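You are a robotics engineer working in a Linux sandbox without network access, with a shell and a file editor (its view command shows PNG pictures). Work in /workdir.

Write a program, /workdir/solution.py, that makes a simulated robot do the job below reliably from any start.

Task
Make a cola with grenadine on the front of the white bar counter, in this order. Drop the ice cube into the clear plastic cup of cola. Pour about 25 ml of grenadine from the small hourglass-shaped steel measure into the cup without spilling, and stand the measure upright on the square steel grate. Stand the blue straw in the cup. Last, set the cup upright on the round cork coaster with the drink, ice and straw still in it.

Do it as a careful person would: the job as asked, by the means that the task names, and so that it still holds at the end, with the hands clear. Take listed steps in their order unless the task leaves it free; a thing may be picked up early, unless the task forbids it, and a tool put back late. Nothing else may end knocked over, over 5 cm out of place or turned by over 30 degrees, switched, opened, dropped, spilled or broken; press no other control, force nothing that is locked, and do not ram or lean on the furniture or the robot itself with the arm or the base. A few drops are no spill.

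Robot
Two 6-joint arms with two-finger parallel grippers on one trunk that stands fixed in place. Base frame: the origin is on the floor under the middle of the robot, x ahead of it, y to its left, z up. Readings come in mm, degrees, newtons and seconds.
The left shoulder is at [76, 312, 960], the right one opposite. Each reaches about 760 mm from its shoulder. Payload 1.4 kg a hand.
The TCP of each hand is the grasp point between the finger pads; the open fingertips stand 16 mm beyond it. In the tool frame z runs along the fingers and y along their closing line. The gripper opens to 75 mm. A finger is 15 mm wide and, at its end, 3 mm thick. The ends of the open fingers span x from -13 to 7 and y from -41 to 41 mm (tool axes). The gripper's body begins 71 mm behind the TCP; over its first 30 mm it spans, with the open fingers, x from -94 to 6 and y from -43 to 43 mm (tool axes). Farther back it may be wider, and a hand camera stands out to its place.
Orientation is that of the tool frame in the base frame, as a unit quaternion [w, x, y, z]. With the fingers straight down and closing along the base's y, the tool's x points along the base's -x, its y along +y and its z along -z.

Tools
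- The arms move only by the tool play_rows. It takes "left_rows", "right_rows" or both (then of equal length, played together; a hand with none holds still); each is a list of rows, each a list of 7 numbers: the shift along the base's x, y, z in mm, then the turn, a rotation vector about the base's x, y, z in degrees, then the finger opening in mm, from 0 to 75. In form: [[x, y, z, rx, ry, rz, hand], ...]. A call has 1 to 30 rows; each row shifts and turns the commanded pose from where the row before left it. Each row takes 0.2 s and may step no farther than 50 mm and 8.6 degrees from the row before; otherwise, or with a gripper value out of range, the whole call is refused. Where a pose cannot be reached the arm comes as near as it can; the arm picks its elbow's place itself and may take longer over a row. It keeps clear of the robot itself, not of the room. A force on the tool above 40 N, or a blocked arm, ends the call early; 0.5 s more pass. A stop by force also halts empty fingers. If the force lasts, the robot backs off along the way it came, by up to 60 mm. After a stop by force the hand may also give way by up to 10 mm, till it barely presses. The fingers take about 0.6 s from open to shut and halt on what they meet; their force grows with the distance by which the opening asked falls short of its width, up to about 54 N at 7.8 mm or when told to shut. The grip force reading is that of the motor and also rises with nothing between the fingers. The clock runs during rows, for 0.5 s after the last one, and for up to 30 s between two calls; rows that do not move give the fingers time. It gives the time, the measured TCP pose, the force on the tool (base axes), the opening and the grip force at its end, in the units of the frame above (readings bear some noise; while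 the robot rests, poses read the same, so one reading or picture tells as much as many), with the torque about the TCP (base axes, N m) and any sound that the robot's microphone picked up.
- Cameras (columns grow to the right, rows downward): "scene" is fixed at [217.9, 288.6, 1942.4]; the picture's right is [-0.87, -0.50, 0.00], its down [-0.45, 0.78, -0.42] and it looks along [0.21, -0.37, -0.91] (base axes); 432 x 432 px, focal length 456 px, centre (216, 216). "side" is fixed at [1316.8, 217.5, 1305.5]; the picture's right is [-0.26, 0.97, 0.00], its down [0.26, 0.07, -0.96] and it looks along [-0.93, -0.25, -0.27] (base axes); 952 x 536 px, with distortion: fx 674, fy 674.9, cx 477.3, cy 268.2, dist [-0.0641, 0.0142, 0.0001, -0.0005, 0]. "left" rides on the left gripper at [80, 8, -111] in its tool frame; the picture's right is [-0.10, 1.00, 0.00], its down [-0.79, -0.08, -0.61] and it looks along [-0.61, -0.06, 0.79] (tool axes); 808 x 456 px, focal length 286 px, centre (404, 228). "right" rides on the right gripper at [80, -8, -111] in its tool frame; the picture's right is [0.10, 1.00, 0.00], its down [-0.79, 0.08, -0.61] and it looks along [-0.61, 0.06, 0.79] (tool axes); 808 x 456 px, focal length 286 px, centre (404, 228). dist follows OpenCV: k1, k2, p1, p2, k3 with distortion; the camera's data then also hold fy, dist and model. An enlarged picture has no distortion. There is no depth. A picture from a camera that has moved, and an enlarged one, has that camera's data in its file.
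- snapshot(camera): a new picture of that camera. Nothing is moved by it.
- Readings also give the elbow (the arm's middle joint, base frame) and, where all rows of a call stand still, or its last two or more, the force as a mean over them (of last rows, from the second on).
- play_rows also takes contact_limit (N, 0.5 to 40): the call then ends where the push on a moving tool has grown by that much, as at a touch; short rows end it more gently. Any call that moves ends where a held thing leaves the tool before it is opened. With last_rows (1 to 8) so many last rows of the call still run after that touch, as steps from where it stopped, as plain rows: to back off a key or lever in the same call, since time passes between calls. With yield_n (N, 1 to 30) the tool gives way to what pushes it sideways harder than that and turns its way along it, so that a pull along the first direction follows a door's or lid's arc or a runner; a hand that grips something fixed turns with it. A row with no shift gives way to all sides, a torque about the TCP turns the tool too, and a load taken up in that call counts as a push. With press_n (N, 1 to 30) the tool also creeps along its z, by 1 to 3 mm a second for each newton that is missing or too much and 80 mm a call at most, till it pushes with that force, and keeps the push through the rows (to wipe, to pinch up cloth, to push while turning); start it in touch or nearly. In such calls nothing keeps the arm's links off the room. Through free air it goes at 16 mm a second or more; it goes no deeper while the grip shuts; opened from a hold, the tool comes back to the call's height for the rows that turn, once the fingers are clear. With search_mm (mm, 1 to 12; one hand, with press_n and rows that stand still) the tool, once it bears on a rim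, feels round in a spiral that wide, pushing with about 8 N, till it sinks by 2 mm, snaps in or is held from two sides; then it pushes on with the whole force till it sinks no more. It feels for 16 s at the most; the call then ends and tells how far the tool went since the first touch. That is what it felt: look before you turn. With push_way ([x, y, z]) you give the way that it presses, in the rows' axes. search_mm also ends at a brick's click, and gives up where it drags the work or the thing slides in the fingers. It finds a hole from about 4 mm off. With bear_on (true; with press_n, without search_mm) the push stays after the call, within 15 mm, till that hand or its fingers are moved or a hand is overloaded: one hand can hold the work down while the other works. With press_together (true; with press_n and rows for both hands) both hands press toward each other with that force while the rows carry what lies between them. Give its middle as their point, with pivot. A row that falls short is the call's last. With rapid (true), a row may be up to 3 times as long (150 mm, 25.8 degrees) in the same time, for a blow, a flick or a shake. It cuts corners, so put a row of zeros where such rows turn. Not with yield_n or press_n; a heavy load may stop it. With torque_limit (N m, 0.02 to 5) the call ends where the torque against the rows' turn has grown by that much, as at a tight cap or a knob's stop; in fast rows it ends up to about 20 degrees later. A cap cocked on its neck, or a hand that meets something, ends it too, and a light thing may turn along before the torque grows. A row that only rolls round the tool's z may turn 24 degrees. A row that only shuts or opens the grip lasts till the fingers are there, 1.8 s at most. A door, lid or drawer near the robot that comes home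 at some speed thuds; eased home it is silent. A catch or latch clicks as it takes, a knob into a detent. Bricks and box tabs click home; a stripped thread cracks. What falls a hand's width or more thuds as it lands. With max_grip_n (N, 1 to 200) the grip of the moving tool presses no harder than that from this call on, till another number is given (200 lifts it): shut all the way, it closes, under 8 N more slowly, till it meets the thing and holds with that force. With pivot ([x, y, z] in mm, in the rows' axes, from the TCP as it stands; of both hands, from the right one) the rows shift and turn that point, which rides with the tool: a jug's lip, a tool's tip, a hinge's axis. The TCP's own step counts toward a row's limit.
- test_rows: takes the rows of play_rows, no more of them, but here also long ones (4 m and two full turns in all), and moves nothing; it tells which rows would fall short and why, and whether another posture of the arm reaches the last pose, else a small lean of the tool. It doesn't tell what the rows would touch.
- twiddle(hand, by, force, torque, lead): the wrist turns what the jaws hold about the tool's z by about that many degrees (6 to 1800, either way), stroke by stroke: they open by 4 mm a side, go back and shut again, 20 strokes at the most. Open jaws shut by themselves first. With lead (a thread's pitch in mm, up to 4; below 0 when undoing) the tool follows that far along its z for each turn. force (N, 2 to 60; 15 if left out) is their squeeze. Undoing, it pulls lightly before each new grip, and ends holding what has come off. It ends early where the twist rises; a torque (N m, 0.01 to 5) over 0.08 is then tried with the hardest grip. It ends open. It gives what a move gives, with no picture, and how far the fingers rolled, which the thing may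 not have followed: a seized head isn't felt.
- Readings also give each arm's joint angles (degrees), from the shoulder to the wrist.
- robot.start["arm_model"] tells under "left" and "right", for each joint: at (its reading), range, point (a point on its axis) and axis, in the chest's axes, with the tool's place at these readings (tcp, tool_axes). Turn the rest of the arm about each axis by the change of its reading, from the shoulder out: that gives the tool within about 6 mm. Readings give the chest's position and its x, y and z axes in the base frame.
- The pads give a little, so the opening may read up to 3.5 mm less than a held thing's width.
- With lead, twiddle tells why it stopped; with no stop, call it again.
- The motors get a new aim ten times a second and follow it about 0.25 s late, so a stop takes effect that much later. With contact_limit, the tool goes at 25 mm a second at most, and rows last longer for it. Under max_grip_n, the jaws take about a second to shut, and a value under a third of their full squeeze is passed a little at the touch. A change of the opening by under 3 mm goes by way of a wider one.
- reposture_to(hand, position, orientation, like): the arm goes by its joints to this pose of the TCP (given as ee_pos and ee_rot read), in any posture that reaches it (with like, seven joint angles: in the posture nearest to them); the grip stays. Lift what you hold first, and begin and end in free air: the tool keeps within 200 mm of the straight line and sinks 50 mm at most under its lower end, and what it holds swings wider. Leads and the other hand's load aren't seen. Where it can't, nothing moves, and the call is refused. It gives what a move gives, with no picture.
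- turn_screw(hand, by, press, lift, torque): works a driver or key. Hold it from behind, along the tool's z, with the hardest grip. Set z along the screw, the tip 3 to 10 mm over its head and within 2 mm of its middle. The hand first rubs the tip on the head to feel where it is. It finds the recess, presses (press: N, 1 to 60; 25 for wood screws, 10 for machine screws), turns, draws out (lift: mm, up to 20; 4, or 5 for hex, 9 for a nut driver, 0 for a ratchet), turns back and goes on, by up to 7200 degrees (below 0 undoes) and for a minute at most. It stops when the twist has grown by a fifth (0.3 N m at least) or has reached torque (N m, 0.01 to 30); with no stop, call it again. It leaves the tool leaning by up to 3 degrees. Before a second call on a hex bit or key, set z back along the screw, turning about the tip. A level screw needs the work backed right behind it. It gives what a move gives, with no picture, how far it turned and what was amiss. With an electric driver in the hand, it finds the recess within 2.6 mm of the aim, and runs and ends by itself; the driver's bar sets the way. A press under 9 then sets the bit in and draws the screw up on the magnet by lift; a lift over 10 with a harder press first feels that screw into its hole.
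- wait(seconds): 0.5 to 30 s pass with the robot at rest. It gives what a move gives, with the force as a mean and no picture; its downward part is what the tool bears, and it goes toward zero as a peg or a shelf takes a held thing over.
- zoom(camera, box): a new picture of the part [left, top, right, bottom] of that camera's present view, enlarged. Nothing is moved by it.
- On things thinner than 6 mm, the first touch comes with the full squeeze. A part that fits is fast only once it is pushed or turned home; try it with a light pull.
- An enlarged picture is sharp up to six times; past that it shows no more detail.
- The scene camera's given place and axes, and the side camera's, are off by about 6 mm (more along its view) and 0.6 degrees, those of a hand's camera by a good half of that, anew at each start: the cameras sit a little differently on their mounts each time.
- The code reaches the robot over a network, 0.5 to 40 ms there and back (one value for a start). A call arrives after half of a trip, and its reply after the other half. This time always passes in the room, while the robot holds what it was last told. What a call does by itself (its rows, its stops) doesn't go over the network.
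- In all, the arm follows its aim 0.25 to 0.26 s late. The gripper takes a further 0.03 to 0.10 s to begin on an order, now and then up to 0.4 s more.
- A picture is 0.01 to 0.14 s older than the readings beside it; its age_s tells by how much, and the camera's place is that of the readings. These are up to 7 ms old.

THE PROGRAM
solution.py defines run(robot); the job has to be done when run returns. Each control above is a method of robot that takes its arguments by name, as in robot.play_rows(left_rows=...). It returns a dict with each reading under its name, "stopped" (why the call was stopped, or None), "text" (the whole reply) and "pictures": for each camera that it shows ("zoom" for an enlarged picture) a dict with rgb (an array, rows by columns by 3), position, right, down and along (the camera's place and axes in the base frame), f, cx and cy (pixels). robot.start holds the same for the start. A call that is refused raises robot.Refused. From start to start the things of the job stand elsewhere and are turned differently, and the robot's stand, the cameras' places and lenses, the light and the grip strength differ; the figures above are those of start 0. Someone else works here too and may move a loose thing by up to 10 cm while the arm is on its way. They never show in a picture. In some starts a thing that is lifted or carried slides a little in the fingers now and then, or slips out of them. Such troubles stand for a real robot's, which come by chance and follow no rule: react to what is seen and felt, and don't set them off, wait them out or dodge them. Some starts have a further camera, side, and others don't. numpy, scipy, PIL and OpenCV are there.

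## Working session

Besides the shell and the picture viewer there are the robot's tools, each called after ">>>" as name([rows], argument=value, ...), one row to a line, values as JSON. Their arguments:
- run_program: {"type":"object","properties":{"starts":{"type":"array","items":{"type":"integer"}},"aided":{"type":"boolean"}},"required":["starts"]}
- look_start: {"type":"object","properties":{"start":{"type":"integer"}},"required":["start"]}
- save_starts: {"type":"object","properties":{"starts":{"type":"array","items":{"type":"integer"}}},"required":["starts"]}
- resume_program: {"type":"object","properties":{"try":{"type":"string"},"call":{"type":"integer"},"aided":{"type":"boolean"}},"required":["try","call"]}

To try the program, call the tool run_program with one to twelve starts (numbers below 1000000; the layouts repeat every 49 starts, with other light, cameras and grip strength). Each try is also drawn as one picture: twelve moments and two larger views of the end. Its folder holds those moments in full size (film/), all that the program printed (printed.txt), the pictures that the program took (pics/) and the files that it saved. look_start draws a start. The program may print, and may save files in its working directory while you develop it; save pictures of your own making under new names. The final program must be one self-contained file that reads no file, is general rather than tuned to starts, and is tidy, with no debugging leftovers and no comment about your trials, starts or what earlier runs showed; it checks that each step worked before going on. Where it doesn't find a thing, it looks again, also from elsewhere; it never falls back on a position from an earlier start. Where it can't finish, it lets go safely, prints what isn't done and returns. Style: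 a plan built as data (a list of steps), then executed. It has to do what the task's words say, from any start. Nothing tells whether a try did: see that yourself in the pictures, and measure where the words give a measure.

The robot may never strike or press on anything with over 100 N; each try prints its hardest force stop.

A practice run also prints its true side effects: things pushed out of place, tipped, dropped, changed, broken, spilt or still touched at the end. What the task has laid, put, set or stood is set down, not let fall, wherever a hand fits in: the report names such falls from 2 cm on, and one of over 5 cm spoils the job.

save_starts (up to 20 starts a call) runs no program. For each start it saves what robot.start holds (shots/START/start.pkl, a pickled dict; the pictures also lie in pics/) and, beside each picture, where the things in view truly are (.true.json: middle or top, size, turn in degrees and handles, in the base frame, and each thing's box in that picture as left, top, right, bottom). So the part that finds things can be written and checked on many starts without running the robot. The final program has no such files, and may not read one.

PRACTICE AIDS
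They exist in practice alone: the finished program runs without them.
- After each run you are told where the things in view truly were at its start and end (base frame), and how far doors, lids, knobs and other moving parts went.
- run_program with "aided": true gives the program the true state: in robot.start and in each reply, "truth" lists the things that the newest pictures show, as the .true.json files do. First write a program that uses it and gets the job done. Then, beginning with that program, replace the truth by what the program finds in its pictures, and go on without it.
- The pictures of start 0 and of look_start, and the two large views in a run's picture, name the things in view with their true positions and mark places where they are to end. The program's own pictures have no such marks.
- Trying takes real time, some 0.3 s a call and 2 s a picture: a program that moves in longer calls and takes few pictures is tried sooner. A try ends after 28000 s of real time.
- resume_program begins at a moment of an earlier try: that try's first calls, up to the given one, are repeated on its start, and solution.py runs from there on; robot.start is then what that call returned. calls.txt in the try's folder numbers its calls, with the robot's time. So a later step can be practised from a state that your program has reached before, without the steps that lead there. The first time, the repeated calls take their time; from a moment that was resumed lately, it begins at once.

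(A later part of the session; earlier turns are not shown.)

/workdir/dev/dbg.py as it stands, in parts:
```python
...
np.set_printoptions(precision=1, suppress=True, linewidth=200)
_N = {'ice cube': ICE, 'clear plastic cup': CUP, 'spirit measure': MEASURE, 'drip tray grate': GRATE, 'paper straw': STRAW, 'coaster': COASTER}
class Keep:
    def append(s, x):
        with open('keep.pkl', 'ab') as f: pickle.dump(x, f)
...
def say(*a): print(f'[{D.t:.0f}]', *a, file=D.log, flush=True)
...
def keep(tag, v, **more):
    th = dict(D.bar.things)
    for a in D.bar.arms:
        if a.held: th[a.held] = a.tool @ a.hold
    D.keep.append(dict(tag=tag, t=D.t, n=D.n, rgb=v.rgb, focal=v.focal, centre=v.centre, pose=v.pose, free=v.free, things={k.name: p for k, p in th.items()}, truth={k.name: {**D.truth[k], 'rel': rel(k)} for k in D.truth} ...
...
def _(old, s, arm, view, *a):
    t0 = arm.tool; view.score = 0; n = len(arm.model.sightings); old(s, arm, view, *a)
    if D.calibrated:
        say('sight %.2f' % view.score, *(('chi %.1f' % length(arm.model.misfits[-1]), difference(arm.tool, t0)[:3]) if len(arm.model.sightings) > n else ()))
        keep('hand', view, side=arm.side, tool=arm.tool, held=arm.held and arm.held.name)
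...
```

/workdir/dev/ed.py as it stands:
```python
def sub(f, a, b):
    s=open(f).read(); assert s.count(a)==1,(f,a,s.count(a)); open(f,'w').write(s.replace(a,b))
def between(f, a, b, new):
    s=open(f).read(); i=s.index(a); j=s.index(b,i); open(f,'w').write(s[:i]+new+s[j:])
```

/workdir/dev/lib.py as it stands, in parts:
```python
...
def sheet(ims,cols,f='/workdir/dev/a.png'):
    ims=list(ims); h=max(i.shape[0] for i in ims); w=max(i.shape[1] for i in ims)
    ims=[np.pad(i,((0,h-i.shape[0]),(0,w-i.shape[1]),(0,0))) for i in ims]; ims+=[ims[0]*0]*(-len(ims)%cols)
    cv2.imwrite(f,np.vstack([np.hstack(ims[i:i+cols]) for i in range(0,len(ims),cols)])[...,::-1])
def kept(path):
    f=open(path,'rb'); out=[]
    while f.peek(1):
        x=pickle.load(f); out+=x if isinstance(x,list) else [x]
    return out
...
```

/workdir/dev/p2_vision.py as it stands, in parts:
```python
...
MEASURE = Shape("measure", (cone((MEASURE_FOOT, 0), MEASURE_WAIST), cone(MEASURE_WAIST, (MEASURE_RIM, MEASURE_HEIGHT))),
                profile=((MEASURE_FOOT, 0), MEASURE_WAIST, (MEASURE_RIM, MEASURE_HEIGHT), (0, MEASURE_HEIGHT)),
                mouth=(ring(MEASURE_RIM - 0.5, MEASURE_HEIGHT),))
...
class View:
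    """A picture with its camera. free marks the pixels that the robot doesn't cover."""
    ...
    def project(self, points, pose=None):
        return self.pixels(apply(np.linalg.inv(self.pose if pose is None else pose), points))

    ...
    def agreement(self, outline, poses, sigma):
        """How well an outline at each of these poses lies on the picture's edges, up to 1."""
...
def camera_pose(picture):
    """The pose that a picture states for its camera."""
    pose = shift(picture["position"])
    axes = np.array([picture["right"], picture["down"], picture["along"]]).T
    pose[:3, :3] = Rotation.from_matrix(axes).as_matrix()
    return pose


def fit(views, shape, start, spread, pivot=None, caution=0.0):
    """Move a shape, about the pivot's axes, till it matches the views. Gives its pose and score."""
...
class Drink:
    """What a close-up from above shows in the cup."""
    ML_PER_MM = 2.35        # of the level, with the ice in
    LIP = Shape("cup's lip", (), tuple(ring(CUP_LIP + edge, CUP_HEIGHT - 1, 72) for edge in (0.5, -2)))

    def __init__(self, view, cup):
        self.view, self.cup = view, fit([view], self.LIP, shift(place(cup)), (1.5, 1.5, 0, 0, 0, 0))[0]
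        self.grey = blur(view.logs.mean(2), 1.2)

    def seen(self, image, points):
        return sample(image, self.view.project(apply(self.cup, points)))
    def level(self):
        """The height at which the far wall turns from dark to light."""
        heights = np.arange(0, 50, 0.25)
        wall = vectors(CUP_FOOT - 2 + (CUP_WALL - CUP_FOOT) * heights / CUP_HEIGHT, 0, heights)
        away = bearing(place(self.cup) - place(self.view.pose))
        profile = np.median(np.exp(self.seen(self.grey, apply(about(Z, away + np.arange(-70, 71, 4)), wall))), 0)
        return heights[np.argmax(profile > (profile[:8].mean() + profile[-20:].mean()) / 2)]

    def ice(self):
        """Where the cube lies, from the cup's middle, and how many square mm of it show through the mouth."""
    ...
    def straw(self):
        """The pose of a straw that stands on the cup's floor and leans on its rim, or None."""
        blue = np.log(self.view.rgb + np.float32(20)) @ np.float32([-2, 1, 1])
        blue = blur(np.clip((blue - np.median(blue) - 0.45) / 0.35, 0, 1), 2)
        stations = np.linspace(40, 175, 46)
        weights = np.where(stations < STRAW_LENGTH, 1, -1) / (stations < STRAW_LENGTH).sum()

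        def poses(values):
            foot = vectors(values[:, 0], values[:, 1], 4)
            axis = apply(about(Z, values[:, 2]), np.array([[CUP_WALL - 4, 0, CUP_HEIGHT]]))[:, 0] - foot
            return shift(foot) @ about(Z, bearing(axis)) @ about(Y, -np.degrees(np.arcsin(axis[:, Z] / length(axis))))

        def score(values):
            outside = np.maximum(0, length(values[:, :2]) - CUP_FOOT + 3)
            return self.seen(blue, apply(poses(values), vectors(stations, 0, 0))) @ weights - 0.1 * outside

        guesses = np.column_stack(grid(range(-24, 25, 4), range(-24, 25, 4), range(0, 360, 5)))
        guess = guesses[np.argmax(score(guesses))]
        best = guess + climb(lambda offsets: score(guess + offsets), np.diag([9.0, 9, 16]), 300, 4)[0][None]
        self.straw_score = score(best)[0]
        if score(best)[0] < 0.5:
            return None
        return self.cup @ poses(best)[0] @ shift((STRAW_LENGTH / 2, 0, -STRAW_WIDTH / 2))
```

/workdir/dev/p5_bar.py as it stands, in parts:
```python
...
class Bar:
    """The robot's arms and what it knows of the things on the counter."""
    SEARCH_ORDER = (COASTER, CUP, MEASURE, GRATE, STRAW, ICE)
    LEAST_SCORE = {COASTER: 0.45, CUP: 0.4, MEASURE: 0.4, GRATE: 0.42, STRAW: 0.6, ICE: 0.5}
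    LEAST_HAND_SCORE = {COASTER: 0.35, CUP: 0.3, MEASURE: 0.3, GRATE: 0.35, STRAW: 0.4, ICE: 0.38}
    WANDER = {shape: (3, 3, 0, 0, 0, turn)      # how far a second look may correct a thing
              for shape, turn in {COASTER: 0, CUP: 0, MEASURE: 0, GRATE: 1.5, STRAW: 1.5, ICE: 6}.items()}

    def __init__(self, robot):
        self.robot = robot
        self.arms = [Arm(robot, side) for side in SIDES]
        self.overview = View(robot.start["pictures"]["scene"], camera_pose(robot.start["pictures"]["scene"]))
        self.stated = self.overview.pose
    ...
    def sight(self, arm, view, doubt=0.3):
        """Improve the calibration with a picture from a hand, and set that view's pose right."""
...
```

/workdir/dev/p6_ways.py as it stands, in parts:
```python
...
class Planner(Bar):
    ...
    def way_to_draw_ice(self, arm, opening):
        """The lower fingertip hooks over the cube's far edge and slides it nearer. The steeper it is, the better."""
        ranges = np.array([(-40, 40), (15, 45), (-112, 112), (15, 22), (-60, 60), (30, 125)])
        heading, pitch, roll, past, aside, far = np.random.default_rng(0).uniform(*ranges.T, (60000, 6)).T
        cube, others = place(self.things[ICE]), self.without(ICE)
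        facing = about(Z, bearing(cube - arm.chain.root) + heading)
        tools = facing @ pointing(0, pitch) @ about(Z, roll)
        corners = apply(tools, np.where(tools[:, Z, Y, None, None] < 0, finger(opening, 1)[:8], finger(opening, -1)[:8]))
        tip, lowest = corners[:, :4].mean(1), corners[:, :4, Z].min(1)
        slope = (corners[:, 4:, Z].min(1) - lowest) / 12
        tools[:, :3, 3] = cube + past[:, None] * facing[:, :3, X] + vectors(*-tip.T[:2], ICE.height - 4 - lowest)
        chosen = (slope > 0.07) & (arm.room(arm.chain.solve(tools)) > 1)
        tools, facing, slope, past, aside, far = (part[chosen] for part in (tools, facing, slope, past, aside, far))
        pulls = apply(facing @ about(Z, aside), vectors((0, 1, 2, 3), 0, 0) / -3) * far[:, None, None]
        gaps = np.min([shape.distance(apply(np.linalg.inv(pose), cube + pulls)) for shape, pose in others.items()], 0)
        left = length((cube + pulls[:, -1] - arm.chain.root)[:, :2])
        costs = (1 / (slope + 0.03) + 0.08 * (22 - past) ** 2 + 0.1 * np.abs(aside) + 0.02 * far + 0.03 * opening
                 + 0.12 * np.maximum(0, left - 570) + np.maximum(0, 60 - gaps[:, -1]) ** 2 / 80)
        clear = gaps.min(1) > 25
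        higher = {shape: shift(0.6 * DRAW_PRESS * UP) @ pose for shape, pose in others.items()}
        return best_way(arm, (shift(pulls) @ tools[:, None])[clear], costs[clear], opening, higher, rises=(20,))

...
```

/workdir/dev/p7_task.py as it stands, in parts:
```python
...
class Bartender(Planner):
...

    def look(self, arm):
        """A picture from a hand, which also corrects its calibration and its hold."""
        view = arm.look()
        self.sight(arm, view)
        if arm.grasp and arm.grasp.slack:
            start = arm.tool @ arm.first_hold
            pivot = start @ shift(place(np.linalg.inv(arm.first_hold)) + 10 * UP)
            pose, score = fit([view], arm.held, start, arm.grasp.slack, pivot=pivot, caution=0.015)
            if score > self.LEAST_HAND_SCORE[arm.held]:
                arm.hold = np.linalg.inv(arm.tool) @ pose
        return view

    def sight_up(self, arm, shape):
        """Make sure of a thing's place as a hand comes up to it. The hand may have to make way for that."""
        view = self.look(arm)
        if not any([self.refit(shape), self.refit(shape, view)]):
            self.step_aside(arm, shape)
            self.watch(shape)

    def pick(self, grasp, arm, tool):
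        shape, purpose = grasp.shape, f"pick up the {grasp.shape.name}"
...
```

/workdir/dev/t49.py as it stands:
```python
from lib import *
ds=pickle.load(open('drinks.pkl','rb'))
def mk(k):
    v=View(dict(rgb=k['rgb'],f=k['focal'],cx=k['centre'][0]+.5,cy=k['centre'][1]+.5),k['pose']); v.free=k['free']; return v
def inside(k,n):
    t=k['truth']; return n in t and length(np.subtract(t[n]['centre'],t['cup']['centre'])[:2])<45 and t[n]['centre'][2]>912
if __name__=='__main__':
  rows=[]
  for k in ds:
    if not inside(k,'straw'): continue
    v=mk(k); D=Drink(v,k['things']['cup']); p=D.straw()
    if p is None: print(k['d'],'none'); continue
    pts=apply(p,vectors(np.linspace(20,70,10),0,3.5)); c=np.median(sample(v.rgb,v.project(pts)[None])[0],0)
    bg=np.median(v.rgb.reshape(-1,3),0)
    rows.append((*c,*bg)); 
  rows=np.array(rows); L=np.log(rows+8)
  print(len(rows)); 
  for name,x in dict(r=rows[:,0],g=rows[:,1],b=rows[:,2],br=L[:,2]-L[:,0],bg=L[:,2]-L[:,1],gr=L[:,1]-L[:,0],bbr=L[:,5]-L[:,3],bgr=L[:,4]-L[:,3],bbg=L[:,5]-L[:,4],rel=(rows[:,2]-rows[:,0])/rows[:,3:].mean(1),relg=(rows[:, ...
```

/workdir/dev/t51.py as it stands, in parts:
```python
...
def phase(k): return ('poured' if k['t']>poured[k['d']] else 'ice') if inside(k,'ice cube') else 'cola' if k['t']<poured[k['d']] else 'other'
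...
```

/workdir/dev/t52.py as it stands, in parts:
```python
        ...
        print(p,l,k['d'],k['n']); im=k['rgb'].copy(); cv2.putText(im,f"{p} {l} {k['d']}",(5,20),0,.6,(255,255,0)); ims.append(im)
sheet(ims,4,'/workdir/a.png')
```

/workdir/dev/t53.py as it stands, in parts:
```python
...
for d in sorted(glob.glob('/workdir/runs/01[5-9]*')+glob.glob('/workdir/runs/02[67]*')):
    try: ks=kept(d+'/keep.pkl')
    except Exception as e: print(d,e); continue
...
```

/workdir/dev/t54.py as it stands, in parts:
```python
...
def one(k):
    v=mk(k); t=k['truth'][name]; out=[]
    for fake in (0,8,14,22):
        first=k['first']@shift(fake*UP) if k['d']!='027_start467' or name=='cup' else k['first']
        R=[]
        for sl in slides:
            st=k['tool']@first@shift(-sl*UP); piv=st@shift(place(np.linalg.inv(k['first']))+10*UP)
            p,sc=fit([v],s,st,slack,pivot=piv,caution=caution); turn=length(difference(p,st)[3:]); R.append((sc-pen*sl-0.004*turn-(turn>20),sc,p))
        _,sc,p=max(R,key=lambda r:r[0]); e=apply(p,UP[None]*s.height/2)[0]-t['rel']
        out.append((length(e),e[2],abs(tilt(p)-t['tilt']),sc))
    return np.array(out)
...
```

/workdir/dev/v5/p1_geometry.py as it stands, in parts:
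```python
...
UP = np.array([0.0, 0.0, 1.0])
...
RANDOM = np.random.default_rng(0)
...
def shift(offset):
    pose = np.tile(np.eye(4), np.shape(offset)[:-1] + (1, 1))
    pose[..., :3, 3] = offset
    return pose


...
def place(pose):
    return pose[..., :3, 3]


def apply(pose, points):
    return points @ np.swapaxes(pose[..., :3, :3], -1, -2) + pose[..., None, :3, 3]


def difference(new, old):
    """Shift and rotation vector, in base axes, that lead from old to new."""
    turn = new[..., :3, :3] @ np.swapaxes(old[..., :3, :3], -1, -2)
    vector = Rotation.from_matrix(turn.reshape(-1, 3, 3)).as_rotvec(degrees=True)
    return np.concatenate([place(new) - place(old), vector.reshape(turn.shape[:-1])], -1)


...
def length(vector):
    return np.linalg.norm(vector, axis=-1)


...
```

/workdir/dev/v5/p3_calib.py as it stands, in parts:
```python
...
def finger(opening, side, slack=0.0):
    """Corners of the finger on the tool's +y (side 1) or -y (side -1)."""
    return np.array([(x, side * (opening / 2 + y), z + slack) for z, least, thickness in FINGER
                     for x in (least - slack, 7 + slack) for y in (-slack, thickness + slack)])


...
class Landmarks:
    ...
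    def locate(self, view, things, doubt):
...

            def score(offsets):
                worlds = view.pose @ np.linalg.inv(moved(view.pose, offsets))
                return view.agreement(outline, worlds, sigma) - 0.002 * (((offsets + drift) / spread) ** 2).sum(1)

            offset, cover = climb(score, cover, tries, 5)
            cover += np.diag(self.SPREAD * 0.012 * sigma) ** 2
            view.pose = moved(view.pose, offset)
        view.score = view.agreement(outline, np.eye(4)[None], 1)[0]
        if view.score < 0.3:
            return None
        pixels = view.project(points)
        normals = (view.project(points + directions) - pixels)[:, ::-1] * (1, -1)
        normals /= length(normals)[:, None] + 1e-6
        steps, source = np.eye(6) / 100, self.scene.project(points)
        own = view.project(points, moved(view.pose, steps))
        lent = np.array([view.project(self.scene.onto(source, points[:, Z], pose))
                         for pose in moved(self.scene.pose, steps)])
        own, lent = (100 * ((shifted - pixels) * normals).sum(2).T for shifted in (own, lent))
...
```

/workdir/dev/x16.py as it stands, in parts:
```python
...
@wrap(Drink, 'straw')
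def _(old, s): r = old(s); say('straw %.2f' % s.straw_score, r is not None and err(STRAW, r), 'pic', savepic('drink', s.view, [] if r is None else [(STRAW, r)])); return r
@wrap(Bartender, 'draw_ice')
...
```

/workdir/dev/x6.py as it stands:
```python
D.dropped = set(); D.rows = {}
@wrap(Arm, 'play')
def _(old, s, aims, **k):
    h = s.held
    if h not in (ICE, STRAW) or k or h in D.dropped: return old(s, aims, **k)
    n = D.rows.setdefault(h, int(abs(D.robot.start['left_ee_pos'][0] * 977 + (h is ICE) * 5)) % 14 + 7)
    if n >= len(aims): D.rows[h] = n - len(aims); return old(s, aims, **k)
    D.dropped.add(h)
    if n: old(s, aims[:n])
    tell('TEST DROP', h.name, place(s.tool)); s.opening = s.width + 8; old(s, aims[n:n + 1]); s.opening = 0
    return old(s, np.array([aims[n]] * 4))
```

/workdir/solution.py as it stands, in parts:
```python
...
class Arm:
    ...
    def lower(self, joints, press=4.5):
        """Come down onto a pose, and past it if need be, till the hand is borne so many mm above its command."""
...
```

```bash
cd /workdir/dev; sed -i 's/sc-pen\*sl-0.004\*turn-(turn>20)/sc-pen*sl-0.01*turn/' t54.py; python t54.py cup "(3,3,4,3,3,0)" 0.015 "(0,10,20)" 0.005 > o1.txt; head -14 o1.txt | cut -c1-150; python t54.py measure "(3,1,3,7,7,0)" 0.015 "(0,10,20)" 0.005 > o2.txt; head -12 o2.txt | cut -c1-150
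```

```text
fake 0 rms [4.26 1.33 0.95 0.68] bad 0 badz 0 of 86 min sc [0.51 0.52 0.53 0.56 0.57]
fake 8 rms [4.92 2.56 0.85 0.68] bad 3 badz 2 of 86 min sc [0.51 0.53 0.53 0.56 0.57]
fake 14 rms [6.7  5.26 0.96 0.68] bad 5 badz 5 of 86 min sc [0.5  0.52 0.53 0.56 0.57]
fake 22 rms [8.99 7.83 0.97 0.68] bad 10 badz 9 of 86 min sc [0.49 0.49 0.53 0.56 0.57]
015_start226 301.2 [ 3.03  0.52  1.32  0.7   3.03  0.51  1.26  0.7   2.92  0.61  1.3   0.7  41.99 40.09  0.98  0.67]
015_start226 305.2 [ 7.93 -1.53  0.82  0.67  7.93 -1.3   0.23  0.67  7.88 -1.31  0.55  0.67  7.9  -1.4   0.59  0.66]
015_start227 343.5 [ 8.83 -2.02  3.15  0.65  8.77 -2.04  3.09  0.63  8.06 -1.62  3.06  0.64  8.52 -1.85  2.98  0.64]
017_start269 381.7 [7.31 0.75 1.27 0.74 7.93 0.66 1.32 0.73 7.71 0.79 1.11 0.74 7.66 0.61 1.31 0.72]
017_start284 388.5 [ 7.66  0.55  0.6   0.67  7.63  0.58  0.53  0.67  8.63 -0.28  0.23  0.65  7.98  0.53  0.48  0.67]
017_start284 393.9 [ 8.6  -1.06  0.3   0.57  8.57 -0.99  0.21  0.57  8.64 -1.    0.32  0.57  8.51 -1.03  0.29  0.57]
017_start291 352.9 [7.38 2.9  0.72 0.59 7.35 3.13 0.06 0.58 7.21 3.3  0.2  0.58 7.26 2.78 0.55 0.61]
019_start382 393.6 [ 6.96  0.12  1.53  0.66  5.04  2.34  1.15  0.66 20.58 20.17  0.42  0.66 20.53 20.41  0.63  0.67]
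019_start382 398.9 [ 3.86 -0.51  0.68  0.51  3.8  -0.42  0.56  0.51  3.64 -0.41  0.68  0.5  21.8  21.67  1.08  0.49]
019_start389 385.6 [ 4.95 -1.41  1.9   0.53  3.12  0.89  0.26  0.53  3.14  0.79  0.29  0.52 21.22 20.58  1.48  0.49]
fake 0 rms [3.51 1.33 1.03 0.54] bad 0 badz 0 of 147 min sc [0.43 0.43 0.43 0.44 0.44]
fake 8 rms [3.52 1.34 1.54 0.54] bad 0 badz 0 of 147 min sc [0.43 0.44 0.44 0.45 0.45]
fake 14 rms [3.54 1.34 1.68 0.54] bad 0 badz 0 of 147 min sc [0.43 0.43 0.45 0.45 0.45]
fake 22 rms [3.53 1.34 1.69 0.54] bad 0 badz 0 of 147 min sc [0.43 0.44 0.44 0.44 0.45]
015_start226 212.9 [ 7.53 -0.21  0.61  0.43  7.49 -0.14  0.56  0.44  8.08 -0.26  0.18  0.43  7.38 -0.15  0.8   0.44]
019_start376 311.9 [ 7.14 -1.    1.07  0.55  7.01 -0.98  1.38  0.56  6.91 -0.98  2.61  0.55  6.8  -0.93  1.99  0.56]
026_start433 192.7 [7.21 2.95 1.62 0.58 7.44 3.24 0.74 0.59 7.48 3.2  0.04 0.59 7.28 2.94 1.44 0.58]
027_start461 249.9 [8.8  1.72 1.45 0.56 8.65 1.84 1.83 0.54 8.73 1.88 1.51 0.54 8.48 1.81 1.39 0.54]
027_start467 263.2 [7.31 0.97 0.69 0.51 6.65 0.72 1.54 0.5  7.14 1.02 0.6  0.51 6.56 0.79 1.22 0.5 ]
```

```bash
cd /workdir/dev; cat > t55.py <<'E'
from t51 import *
import json,os
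A=[]
for d in sorted(glob.glob('/workdir/shots/*')):
    fs=glob.glob(d+'/**/*scene*.true.json',recursive=True)
    if not fs: continue
    t=json.load(open(fs[0])); t=t if isinstance(t,list) else t.get('things',t)
    c=[x['centre'] for x in t if x['name']=='clear plastic cup']
    if not c: continue
    p=json.load(open(fs[0].replace('.true',''))); r=np.subtract(c[0],p['position']); A.append((np.degrees(np.arctan2(length(r[:2]),-r[2])),d[-4:]))
A.sort(); print(len(A),np.percentile([a for a,_ in A],[0,25,50,75,90,100]),A[-8:])
R=[]
for k in use:
    r=place(k['things']['cup'])-place(k['pose']); R.append((np.degrees(np.arctan2(length(r[:2]),-r[2])),phase(k),Drink(mk(k),k['things']['cup']).ice()[1],k))
R.sort(key=lambda r:-r[0])
for r in R[:24]: print('%.0f %s %.0f'%r[:3],r[3]['d'])
sheet([r[3]['rgb'] for r in R[:24:2]],4,'/workdir/a.png')
E
rm -f /workdir/a.png; python t55.py
```

```text
60 [ 7.11 12.28 16.58 21.47 23.38 27.34] [(np.float64(22.698957533354623), 's/15'), (np.float64(23.26887485915095), 's/46'), (np.float64(24.41062293642081), 's/21'), (np.float64(24.605122149230723), 'ts/4'), (np.float64(25.690632391672935), 's/32'), (np.float64(25.90435472765918), 's/45'), (np.float64(26.432659965826982), 's/50'), (np.float64(27.336210095497915), 's/57')]
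26 cola -42 017_start269
25 poured 572 019_start391
25 ice 503 019_start391
25 poured 574 019_start391
24 cola -97 019_start391
24 poured 530 019_start382
24 poured 533 019_start382
24 cola -104 019_start382
24 ice 499 019_start382
24 poured 594 017_start269
24 poured 595 017_start269
24 ice 480 017_start269
23 cola -120 017_start261
23 poured 601 019_start367
23 poured 600 019_start367
23 ice 530 019_start367
23 cola -143 019_start367
23 cola -150 026_start403
23 poured 599 026_start403
23 poured 604 017_start293
23 poured 604 017_start293
23 cola -152 017_start293
23 ice 609 017_start293
23 poured 602 026_start403
```

View /workdir/a.png

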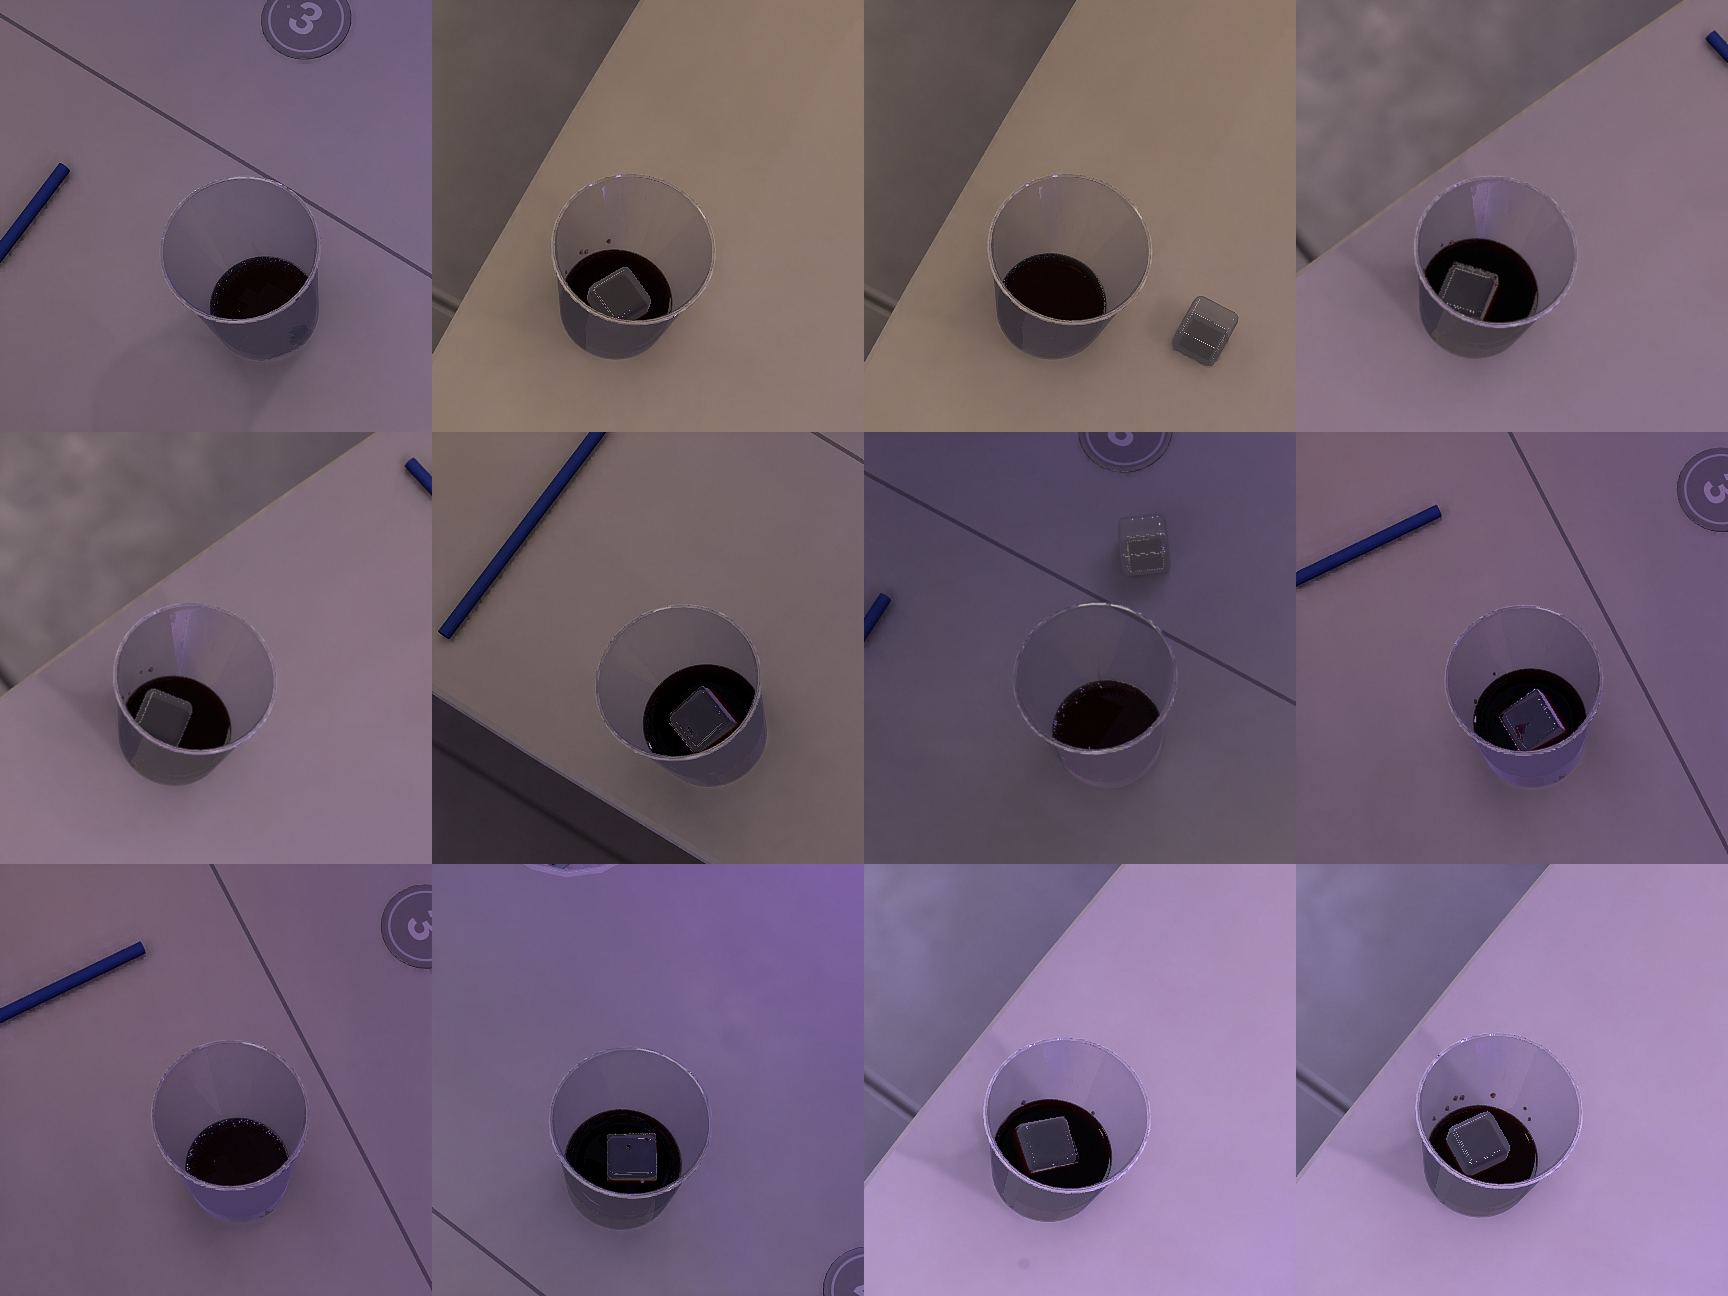

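```bash
cd /workdir/dev; cat > t56.py <<'E'
from t51 import *
by=collections.defaultdict(list)
for k in use:
    # with the cup's place off by a little, as after a refit
    for _ in range(3):
        cup=shift((*RANDOM.normal(0,0.8,2),0))@k['things']['cup']
        by[k['d'],phase(k)].append(Drink(mk(k),cup).level())
for p in ('cola','ice','poured'):
    x=sorted((np.ptp(v),d) for (d,q),v in by.items() if q==p); print(p,np.percentile([a for a,_ in x],[50,90,100]),x[-4:])
print(sorted(min(v)-max(by[d,'cola']) for (d,q),v in list(by.items()) if q=='ice' and by.get((d,'cola')))[:8])
E
python t56.py
```

```text
cola [0.   0.28 1.  ] [(np.float64(0.5), '027_start445'), (np.float64(0.75), '027_start444'), (np.float64(0.75), '027_start461'), (np.float64(1.0), '026_start407')]
ice [0.   0.25 0.25] [(np.float64(0.25), '026_start407'), (np.float64(0.25), '026_start430'), (np.float64(0.25), '026_start438'), (np.float64(0.25), '027_start477')]
poured [ 0.25  0.5  29.5 ] [(np.float64(0.5), '026_start401'), (np.float64(0.5), '026_start422'), (np.float64(0.75), '017_start278'), (np.float64(29.5), '027_start467')]
[np.float64(3.0), np.float64(3.75), np.float64(4.0), np.float64(4.0), np.float64(4.0), np.float64(4.0), np.float64(4.25), np.float64(4.25)]
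```

```bash
cd /workdir/dev; python - <<'E'
from ed import *
between('p7_task.py','    def look(self, arm):','    def sight_up','''    def look(self, arm):
        """A picture from a hand, which also corrects its calibration and its hold."""
        view = arm.look()
        self.sight(arm, view)
        if arm.grasp and arm.grasp.slack:
            self.refit_hold(arm, view)
        return view

    def refit_hold(self, arm, view):
        """See how far the held thing has slid down and turned in the fingers."""
        pinch, rivals = shift(place(np.linalg.inv(arm.first_hold)) + 10 * UP), []
        for slide in (0, 10, 20):
            start = arm.tool @ arm.first_hold @ shift(-slide * UP)
            pose, score = fit([view], arm.held, start, arm.grasp.slack, pivot=start @ pinch, caution=0.015)
            rivals.append((score - 0.005 * slide - 0.01 * length(difference(pose, start)[3:]), score, pose))
        _, score, pose = max(rivals, key=lambda rival: rival[0])
        if score > self.LEAST_HAND_SCORE[arm.held]:
            arm.hold = np.linalg.inv(arm.tool) @ pose

''')
sub('p2_vision.py','score(best)[0] < 0.5','score(best)[0] < 0.45')
sub('p5_bar.py','CUP: 0.3, MEASURE: 0.3,','CUP: 0.35, MEASURE: 0.35,')
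E
cat > t57.py <<'E'
from lib import *
out=[]
for d in sorted(glob.glob('/workdir/runs/026*')+glob.glob('/workdir/runs/019*')):
    ks=kept(d+'/keep.pkl'); got=[]
    for k in ks:
        if k['tag']!='scene' or 'measure' not in k['things']: continue
        v=View(dict(rgb=k['rgb'],f=k['focal'],cx=k['centre'][0]+.5,cy=k['centre'][1]+.5),k['pose'])
        p=k['things']['measure']; px=v.project(apply(p,MEASURE.cloud))
        if length((px.min(0)+px.max(0))/2-216)>12 or p[2,3]>920: continue
        r=place(p)-place(v.pose); got.append((np.degrees(np.arctan2(length(r[:2]),-r[2])),p[2,3]>905,k,d))
    out+=got
pickle.dump(out,open('jig.pkl','wb'))
ims=[]
for full in (False,True):
    seen=set()
    for a,g,k,d in sorted([o for o in out if o[1]==full],key=lambda o:o[0]):
        if d in seen or k['free'][150:280,150:280].min()==0: continue
        seen.add(d); v=View(dict(rgb=k['rgb'],f=k['focal'],cx=k['centre'][0]+.5,cy=k['centre'][1]+.5),k['pose'])
        c=v.project(apply(k['things']['measure'],88*UP[None]))[0].astype(int); im=cv2.resize(k['rgb'][c[1]-80:c[1]+80,c[0]-80:c[0]+80],None,fx=3,fy=3,interpolation=cv2.INTER_CUBIC)
        im=np.uint8(255*(im/255.)**0.6); cv2.putText(im,f"{d[-8:]} {a:.0f}deg {3*v.focal/length(place(k['things']['measure'])+88*UP-place(v.pose)):.2f}px/mm",(5,20),0,.6,(255,255,0)); ims.append(im)
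        if len(seen)==3: break
sheet(ims,3,'/workdir/a.png')
E
rm -f /workdir/a.png; python t57.py; cat level.py | head -40
```

```text
from lib import *
def level(pic,centre,show=None):
    "cola level from a side zoom: fit the cup, then find the front edge of the liquid"
    v=View(pic,camera_pose(pic)); p=shift((*centre[:2],centre[2]-41))
    c=place(v.pose)-place(p); az=bearing(c); p=p@about(Z,az)
    p,s=fit([v],CUP,p,(0.01,10,10,0,0,0)); p,s=fit([v],CUP,p,(3,2,2,0,0,0))
    zs=np.arange(3,45,.1); an=np.radians(np.linspace(-55,55,60)); r=(CUP_FOOT-.5+(CUP_WALL-CUP_FOOT)*zs/81)[:,None]
    pts=np.stack([r*np.cos(an),r*np.sin(an),zs[:,None]+0*an],-1)
    prof=np.median(sample(blur(v.logs.mean(2),.8),v.project(apply(p,pts.reshape(-1,3))).reshape(len(zs),-1,2)),1)
    g=np.gradient(cv2.GaussianBlur(prof[:,None],(0,0),3)[:,0]); 
    return p,s,zs,prof,g,v
def vol(z): 
    r0=CUP_FOOT-.7; r=r0+(CUP_WALL-CUP_FOOT)*z/81; return np.pi*z*(r0*r0+r0*r+r*r)/3/1000
if __name__=='__main__':
    K=kept(sys.argv[1]); ims=[]
    for i,k in enumerate(K):
        if k['tag'] in sys.argv[2:]:
            p,s,zs,prof,g,v=level(k['pic'],k['truth']['cup']['centre']); top=[j for j in np.argsort(-g) if 0<j<len(g)-1 and g[j]>=max(g[j-1],g[j+1])][:2]
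            print(i,k['tag'],'fit %.2f'%s,[(round(float(zs[j]),1),round(float(g[j]*100),1),round(float(vol(zs[j])),1)) for j in top])
            im=draw(v,CUP,p); z=zs[top[0]]
            for u in v.project(apply(p,ring(CUP_FOOT-.5+(CUP_WALL-CUP_FOOT)*z/81,z))): cv2.circle(im,(int(u[0]+.5),int(u[1]+.5)),1,(255,0,0),-1)
            ims.append(im[:,200:750])
    sheet(ims[:2]+ims[-2:],4)
```

View /workdir/a.png

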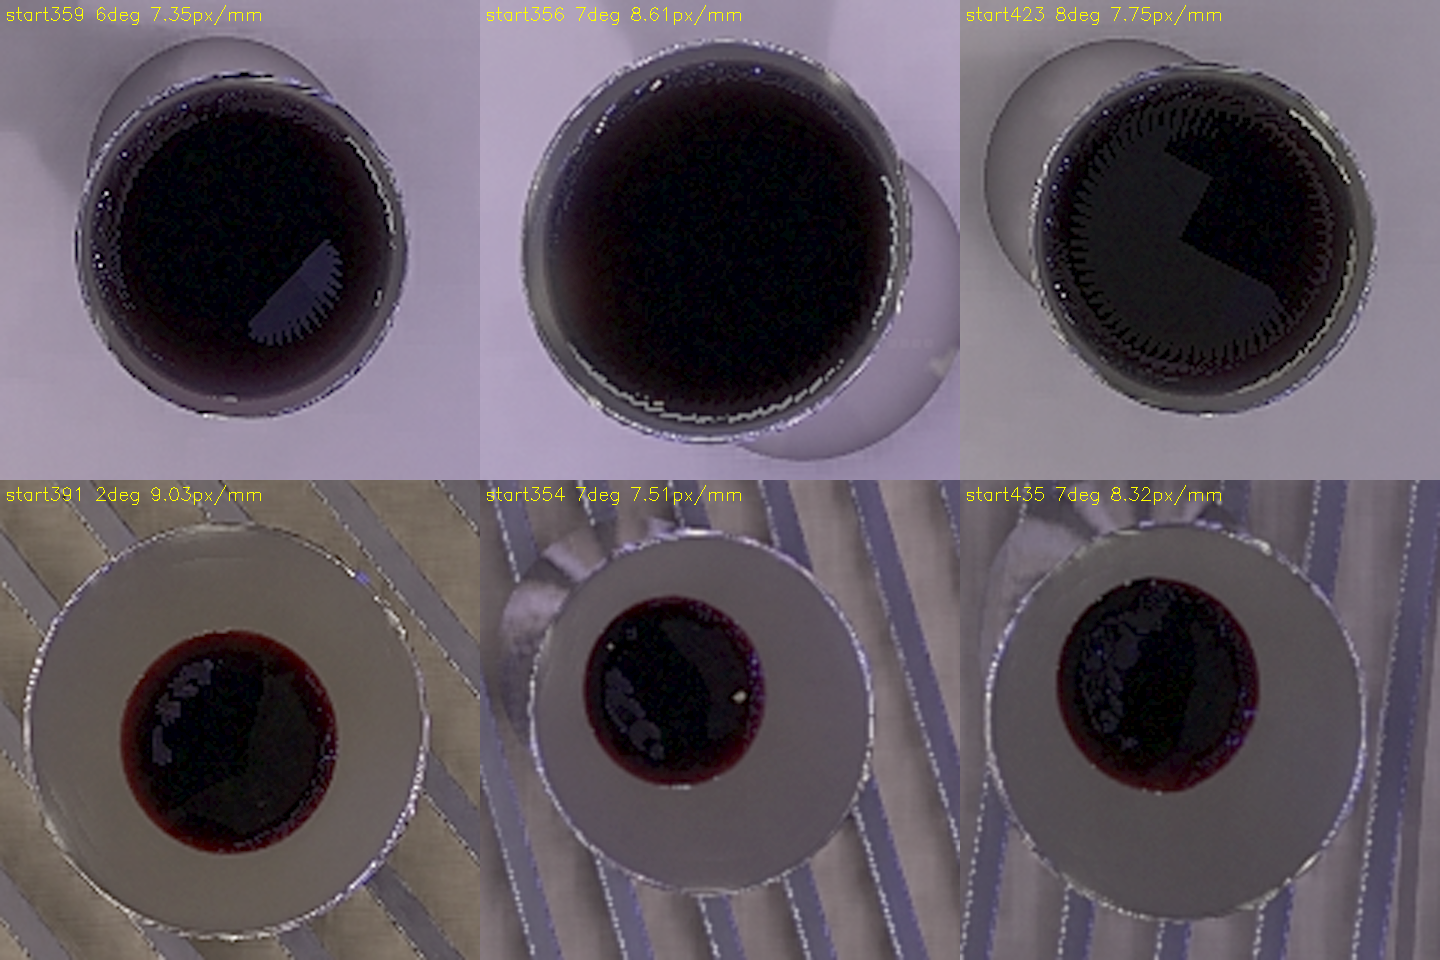

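```bash
cd /workdir/dev; python - <<'E'
from ed import *
sub('p2_vision.py','ML_PER_MM = 2.35        #','ML_PER_MM = 2.2         #')
E
cat ../runs/027_start445/printed.txt | cut -c1-200 | tail -12; grep -v "settle\|CHECK\|sight" ../runs/027_start445/log.txt | cut -c1-160 | sed -n '/left the tool/,$p' | head -50; awk 'length>120{print FILENAME":"FNR": "length}' p[0-9]_*.py
```

```text
[98] TEST DROP ice cube [ 429.   164.3 1017.7]
Trying to drop the ice cube into the cup: the ice cube has slipped from the fingers.
[168]   STOPPED stopped in row 13 (right hand): the held thing left the tool; the commanded pose is now the measured one
Trying to pour the grenadine into the cup: the right arm was stopped (stopped in row 13 (right hand): the held thing left the tool; the commanded pose is now the measured one).
Trying to pour the grenadine into the cup: the measure is not to be seen.
Trying to pour the grenadine into the cup: the measure is not to be seen.
Trying to pour the grenadine into the cup: the measure is not to be seen.
Not done: pour the grenadine into the cup; stand the measure on the grate; stand the straw in the cup; set the cup on the coaster; have the straw in the served cup.
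[241] calls 305 real 805 cpu 58 MB 452
[168]   STOPPED stopped in row 13 (right hand): the held thing left the tool; the commanded pose is now the measured one
[169] SETBACK the right arm was stopped (stopped in row 13 (right hand): the held thing left the tool; the commanded pose is now the measured one)
[176] mosaic
[176] find 0.83 coaster est-true [-1.2  0.8  0. ] tilt 0/0
[176] find 0.71 cup est-true [-1.2  0.3 -0.5] tilt 0/0
[176] fit scene 0.57 [-1.7 -3.3  0.   0.   0.   0.1] grate est-true [1.8 2.7 0. ] tilt 0/0 pic [63]
[176] fit scene 0.57 [-1.7 -3.3 -0.   0.   0.   0.2] grate est-true [ 1.8  2.7 -0. ] tilt 0/0 pic [64]
[176] fit scene 0.39 [-1.6 -2.   0.   0.   0.  -1.7] grate est-true [412.  238.9   0. ] tilt 0/0 pic [65]
[176] fit scene 0.31 [-0.2 -8.4  0.   0.   0.  -0.4] grate est-true [194.2 253.3   0. ] tilt 0/0 pic [66]
[176] find 0.57 grate est-true [1.8 2.7 0. ] tilt 0/0
[176] find 0.95 straw est-true [-2.1 -0.2 -0.5] tilt 90/90
[176] mosaic
[176] find 0.83 coaster est-true [-1.2  0.8  0. ] tilt 0/0
[176] find 0.71 cup est-true [-1.2  0.2 -0.5] tilt 0/0
[176] fit scene 0.28 [-1.9  0.6  0.   0.   0.   0. ] measure est-true [-62.4 -32.7  24. ] tilt 0/88 pic [68]
[176] fit scene 0.23 [0.2 0.1 0.  0.  0.  0. ] measure est-true [-302.6  -36.4   24. ] tilt 0/88 pic [69]
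[176] fit scene 0.19 [ 0.2 -1.5  0.   0.   0.   0. ] measure est-true [-308.3   17.    24. ] tilt 0/88 pic [70]
[176] find 0.28 measure est-true [-62.4 -32.7  24. ] tilt 0/88
[184] mosaic
[184] find 0.83 coaster est-true [-1.2  0.8  0. ] tilt 0/0
[184] find 0.70 cup est-true [-1.2  0.3 -0.5] tilt 0/0
[184] fit scene 0.27 [-2.3  0.6  0.   0.   0.   0. ] measure est-true [-62.5 -32.6  24. ] tilt 0/88 pic [72]
[184] fit scene 0.22 [-0.   3.7  0.   0.   0.   0. ] measure est-true [-302.7  -36.6   24. ] tilt 0/88 pic [73]
[184] fit scene 0.15 [-0.7 -1.   0.   0.   0.   0. ] measure est-true [-308.9   27.5   24. ] tilt 0/88 pic [74]
[184] find 0.27 measure est-true [-62.5 -32.6  24. ] tilt 0/88
[192] mosaic
[192] find 0.83 coaster est-true [-1.2  0.8  0. ] tilt 0/0
[192] find 0.70 cup est-true [-1.2  0.3 -0.5] tilt 0/0
[192] fit scene 0.23 [-0.5  1.9  0.   0.   0.   0. ] measure est-true [-303.4  -35.2   24. ] tilt 0/88 pic [76]
[192] fit scene 0.26 [ 0.2 -0.4  0.   0.   0.   0. ] measure est-true [-62.3 -32.7  24. ] tilt 0/88 pic [77]
[192] fit scene 0.15 [ 2.1 -2.1  0.   0.   0.   0. ] measure est-true [-306.5   25.6   24. ] tilt 0/88 pic [78]
[192] find 0.26 measure est-true [-62.3 -32.7  24. ] tilt 0/88
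[192] SETBACK the measure is not to be seen
[198] mosaic
[198] find 0.83 coaster est-true [-1.2  0.8  0. ] tilt 0/0
[198] find 0.71 cup est-true [-1.2  0.2 -0.5] tilt 0/0
[198] fit scene 0.56 [-1.7 -3.3  0.   0.   0.   0.2] grate est-true [1.8 2.7 0. ] tilt 0/0 pic [80]
[198] fit scene 0.56 [-1.7 -3.3  0.   0.   0.   0.2] grate est-true [1.8 2.7 0. ] tilt 0/0 pic [81]
[198] fit scene 0.57 [-1.7 -3.3  0.   0.   0.   0.2] grate est-true [1.8 2.7 0. ] tilt 0/0 pic [82]
[198] fit scene 0.30 [-0.  -8.4  0.   0.   0.  -0.5] grate est-true [194.1 253.5   0. ] tilt 0/0 pic [83]
[198] find 0.57 grate est-true [1.8 2.7 0. ] tilt 0/0
[198] find 0.95 straw est-true [-2.1 -0.2 -0.5] tilt 90/90
[198] mosaic
[198] find 0.83 coaster est-true [-1.2  0.8  0. ] tilt 0/0
[198] find 0.71 cup est-true [-1.2  0.3 -0.5] tilt 0/0
[198] fit scene 0.28 [-0.5  0.3  0.   0.   0.   0. ] measure est-true [-62.6 -32.6  24. ] tilt 0/88 pic [85]
[198] fit scene 0.21 [0.  3.7 0.  0.  0.  0. ] measure est-true [-302.7  -36.7   24. ] tilt 0/88 pic [86]
[198] fit scene 0.17 [1.2 2.1 0.  0.  0.  0. ] measure est-true [-305.6   17.7   24. ] tilt 0/88 pic [87]
[198] find 0.28 measure est-true [-62.6 -32.6  24. ] tilt 0/88
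[206] mosaic
p6_ways.py:120: 121
```

```bash
cd /workdir/dev; mkdir -p v6; cp p[0-9]_*.py v6/; python - <<'E'
from ed import *
sub('p3_calib.py','''        view.score = view.agreement(outline, np.eye(4)[None], 1)[0]
        if view.score < 0.3:
''','''        if view.agreement(outline, np.eye(4)[None], 1)[0] < 0.3:
''')
sub('p2_vision.py','''        self.straw_score = score(best)[0]
''','')
sub('x1.py',"say('straw %.2f' % s.straw_score, r","say('straw', r")
sub('dbg.py',"say('sight %.2f' % view.score, ","say('sight', ")
sub('p6_ways.py','''        corners = apply(tools, np.where(tools[:, Z, Y, None, None] < 0, finger(opening, 1)[:8], finger(opening, -1)[:8]))
''','''        lower = np.where(tools[:, Z, Y, None, None] < 0, finger(opening, 1), finger(opening, -1))
        corners = apply(tools, lower[:, :8])
''')
E
cat x1.py x6.py > x16.py; ./build.sh final; python -m pyflakes ../solution.py 2>&1 | head; awk 'length>120{print FILENAME":"FNR": "length}' ../solution.py; ./build.sh dev x16.py; python - <<'E'
# layouts whose straw/ice checks misfired before, with other start numbers
print([s+49*2 for s in (459,461,467,485,444)])
E
```

```text
1669 ../solution.py
python3.13: No module named pyflakes
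1853 ../solution.py
[557, 559, 565, 583, 542]
```

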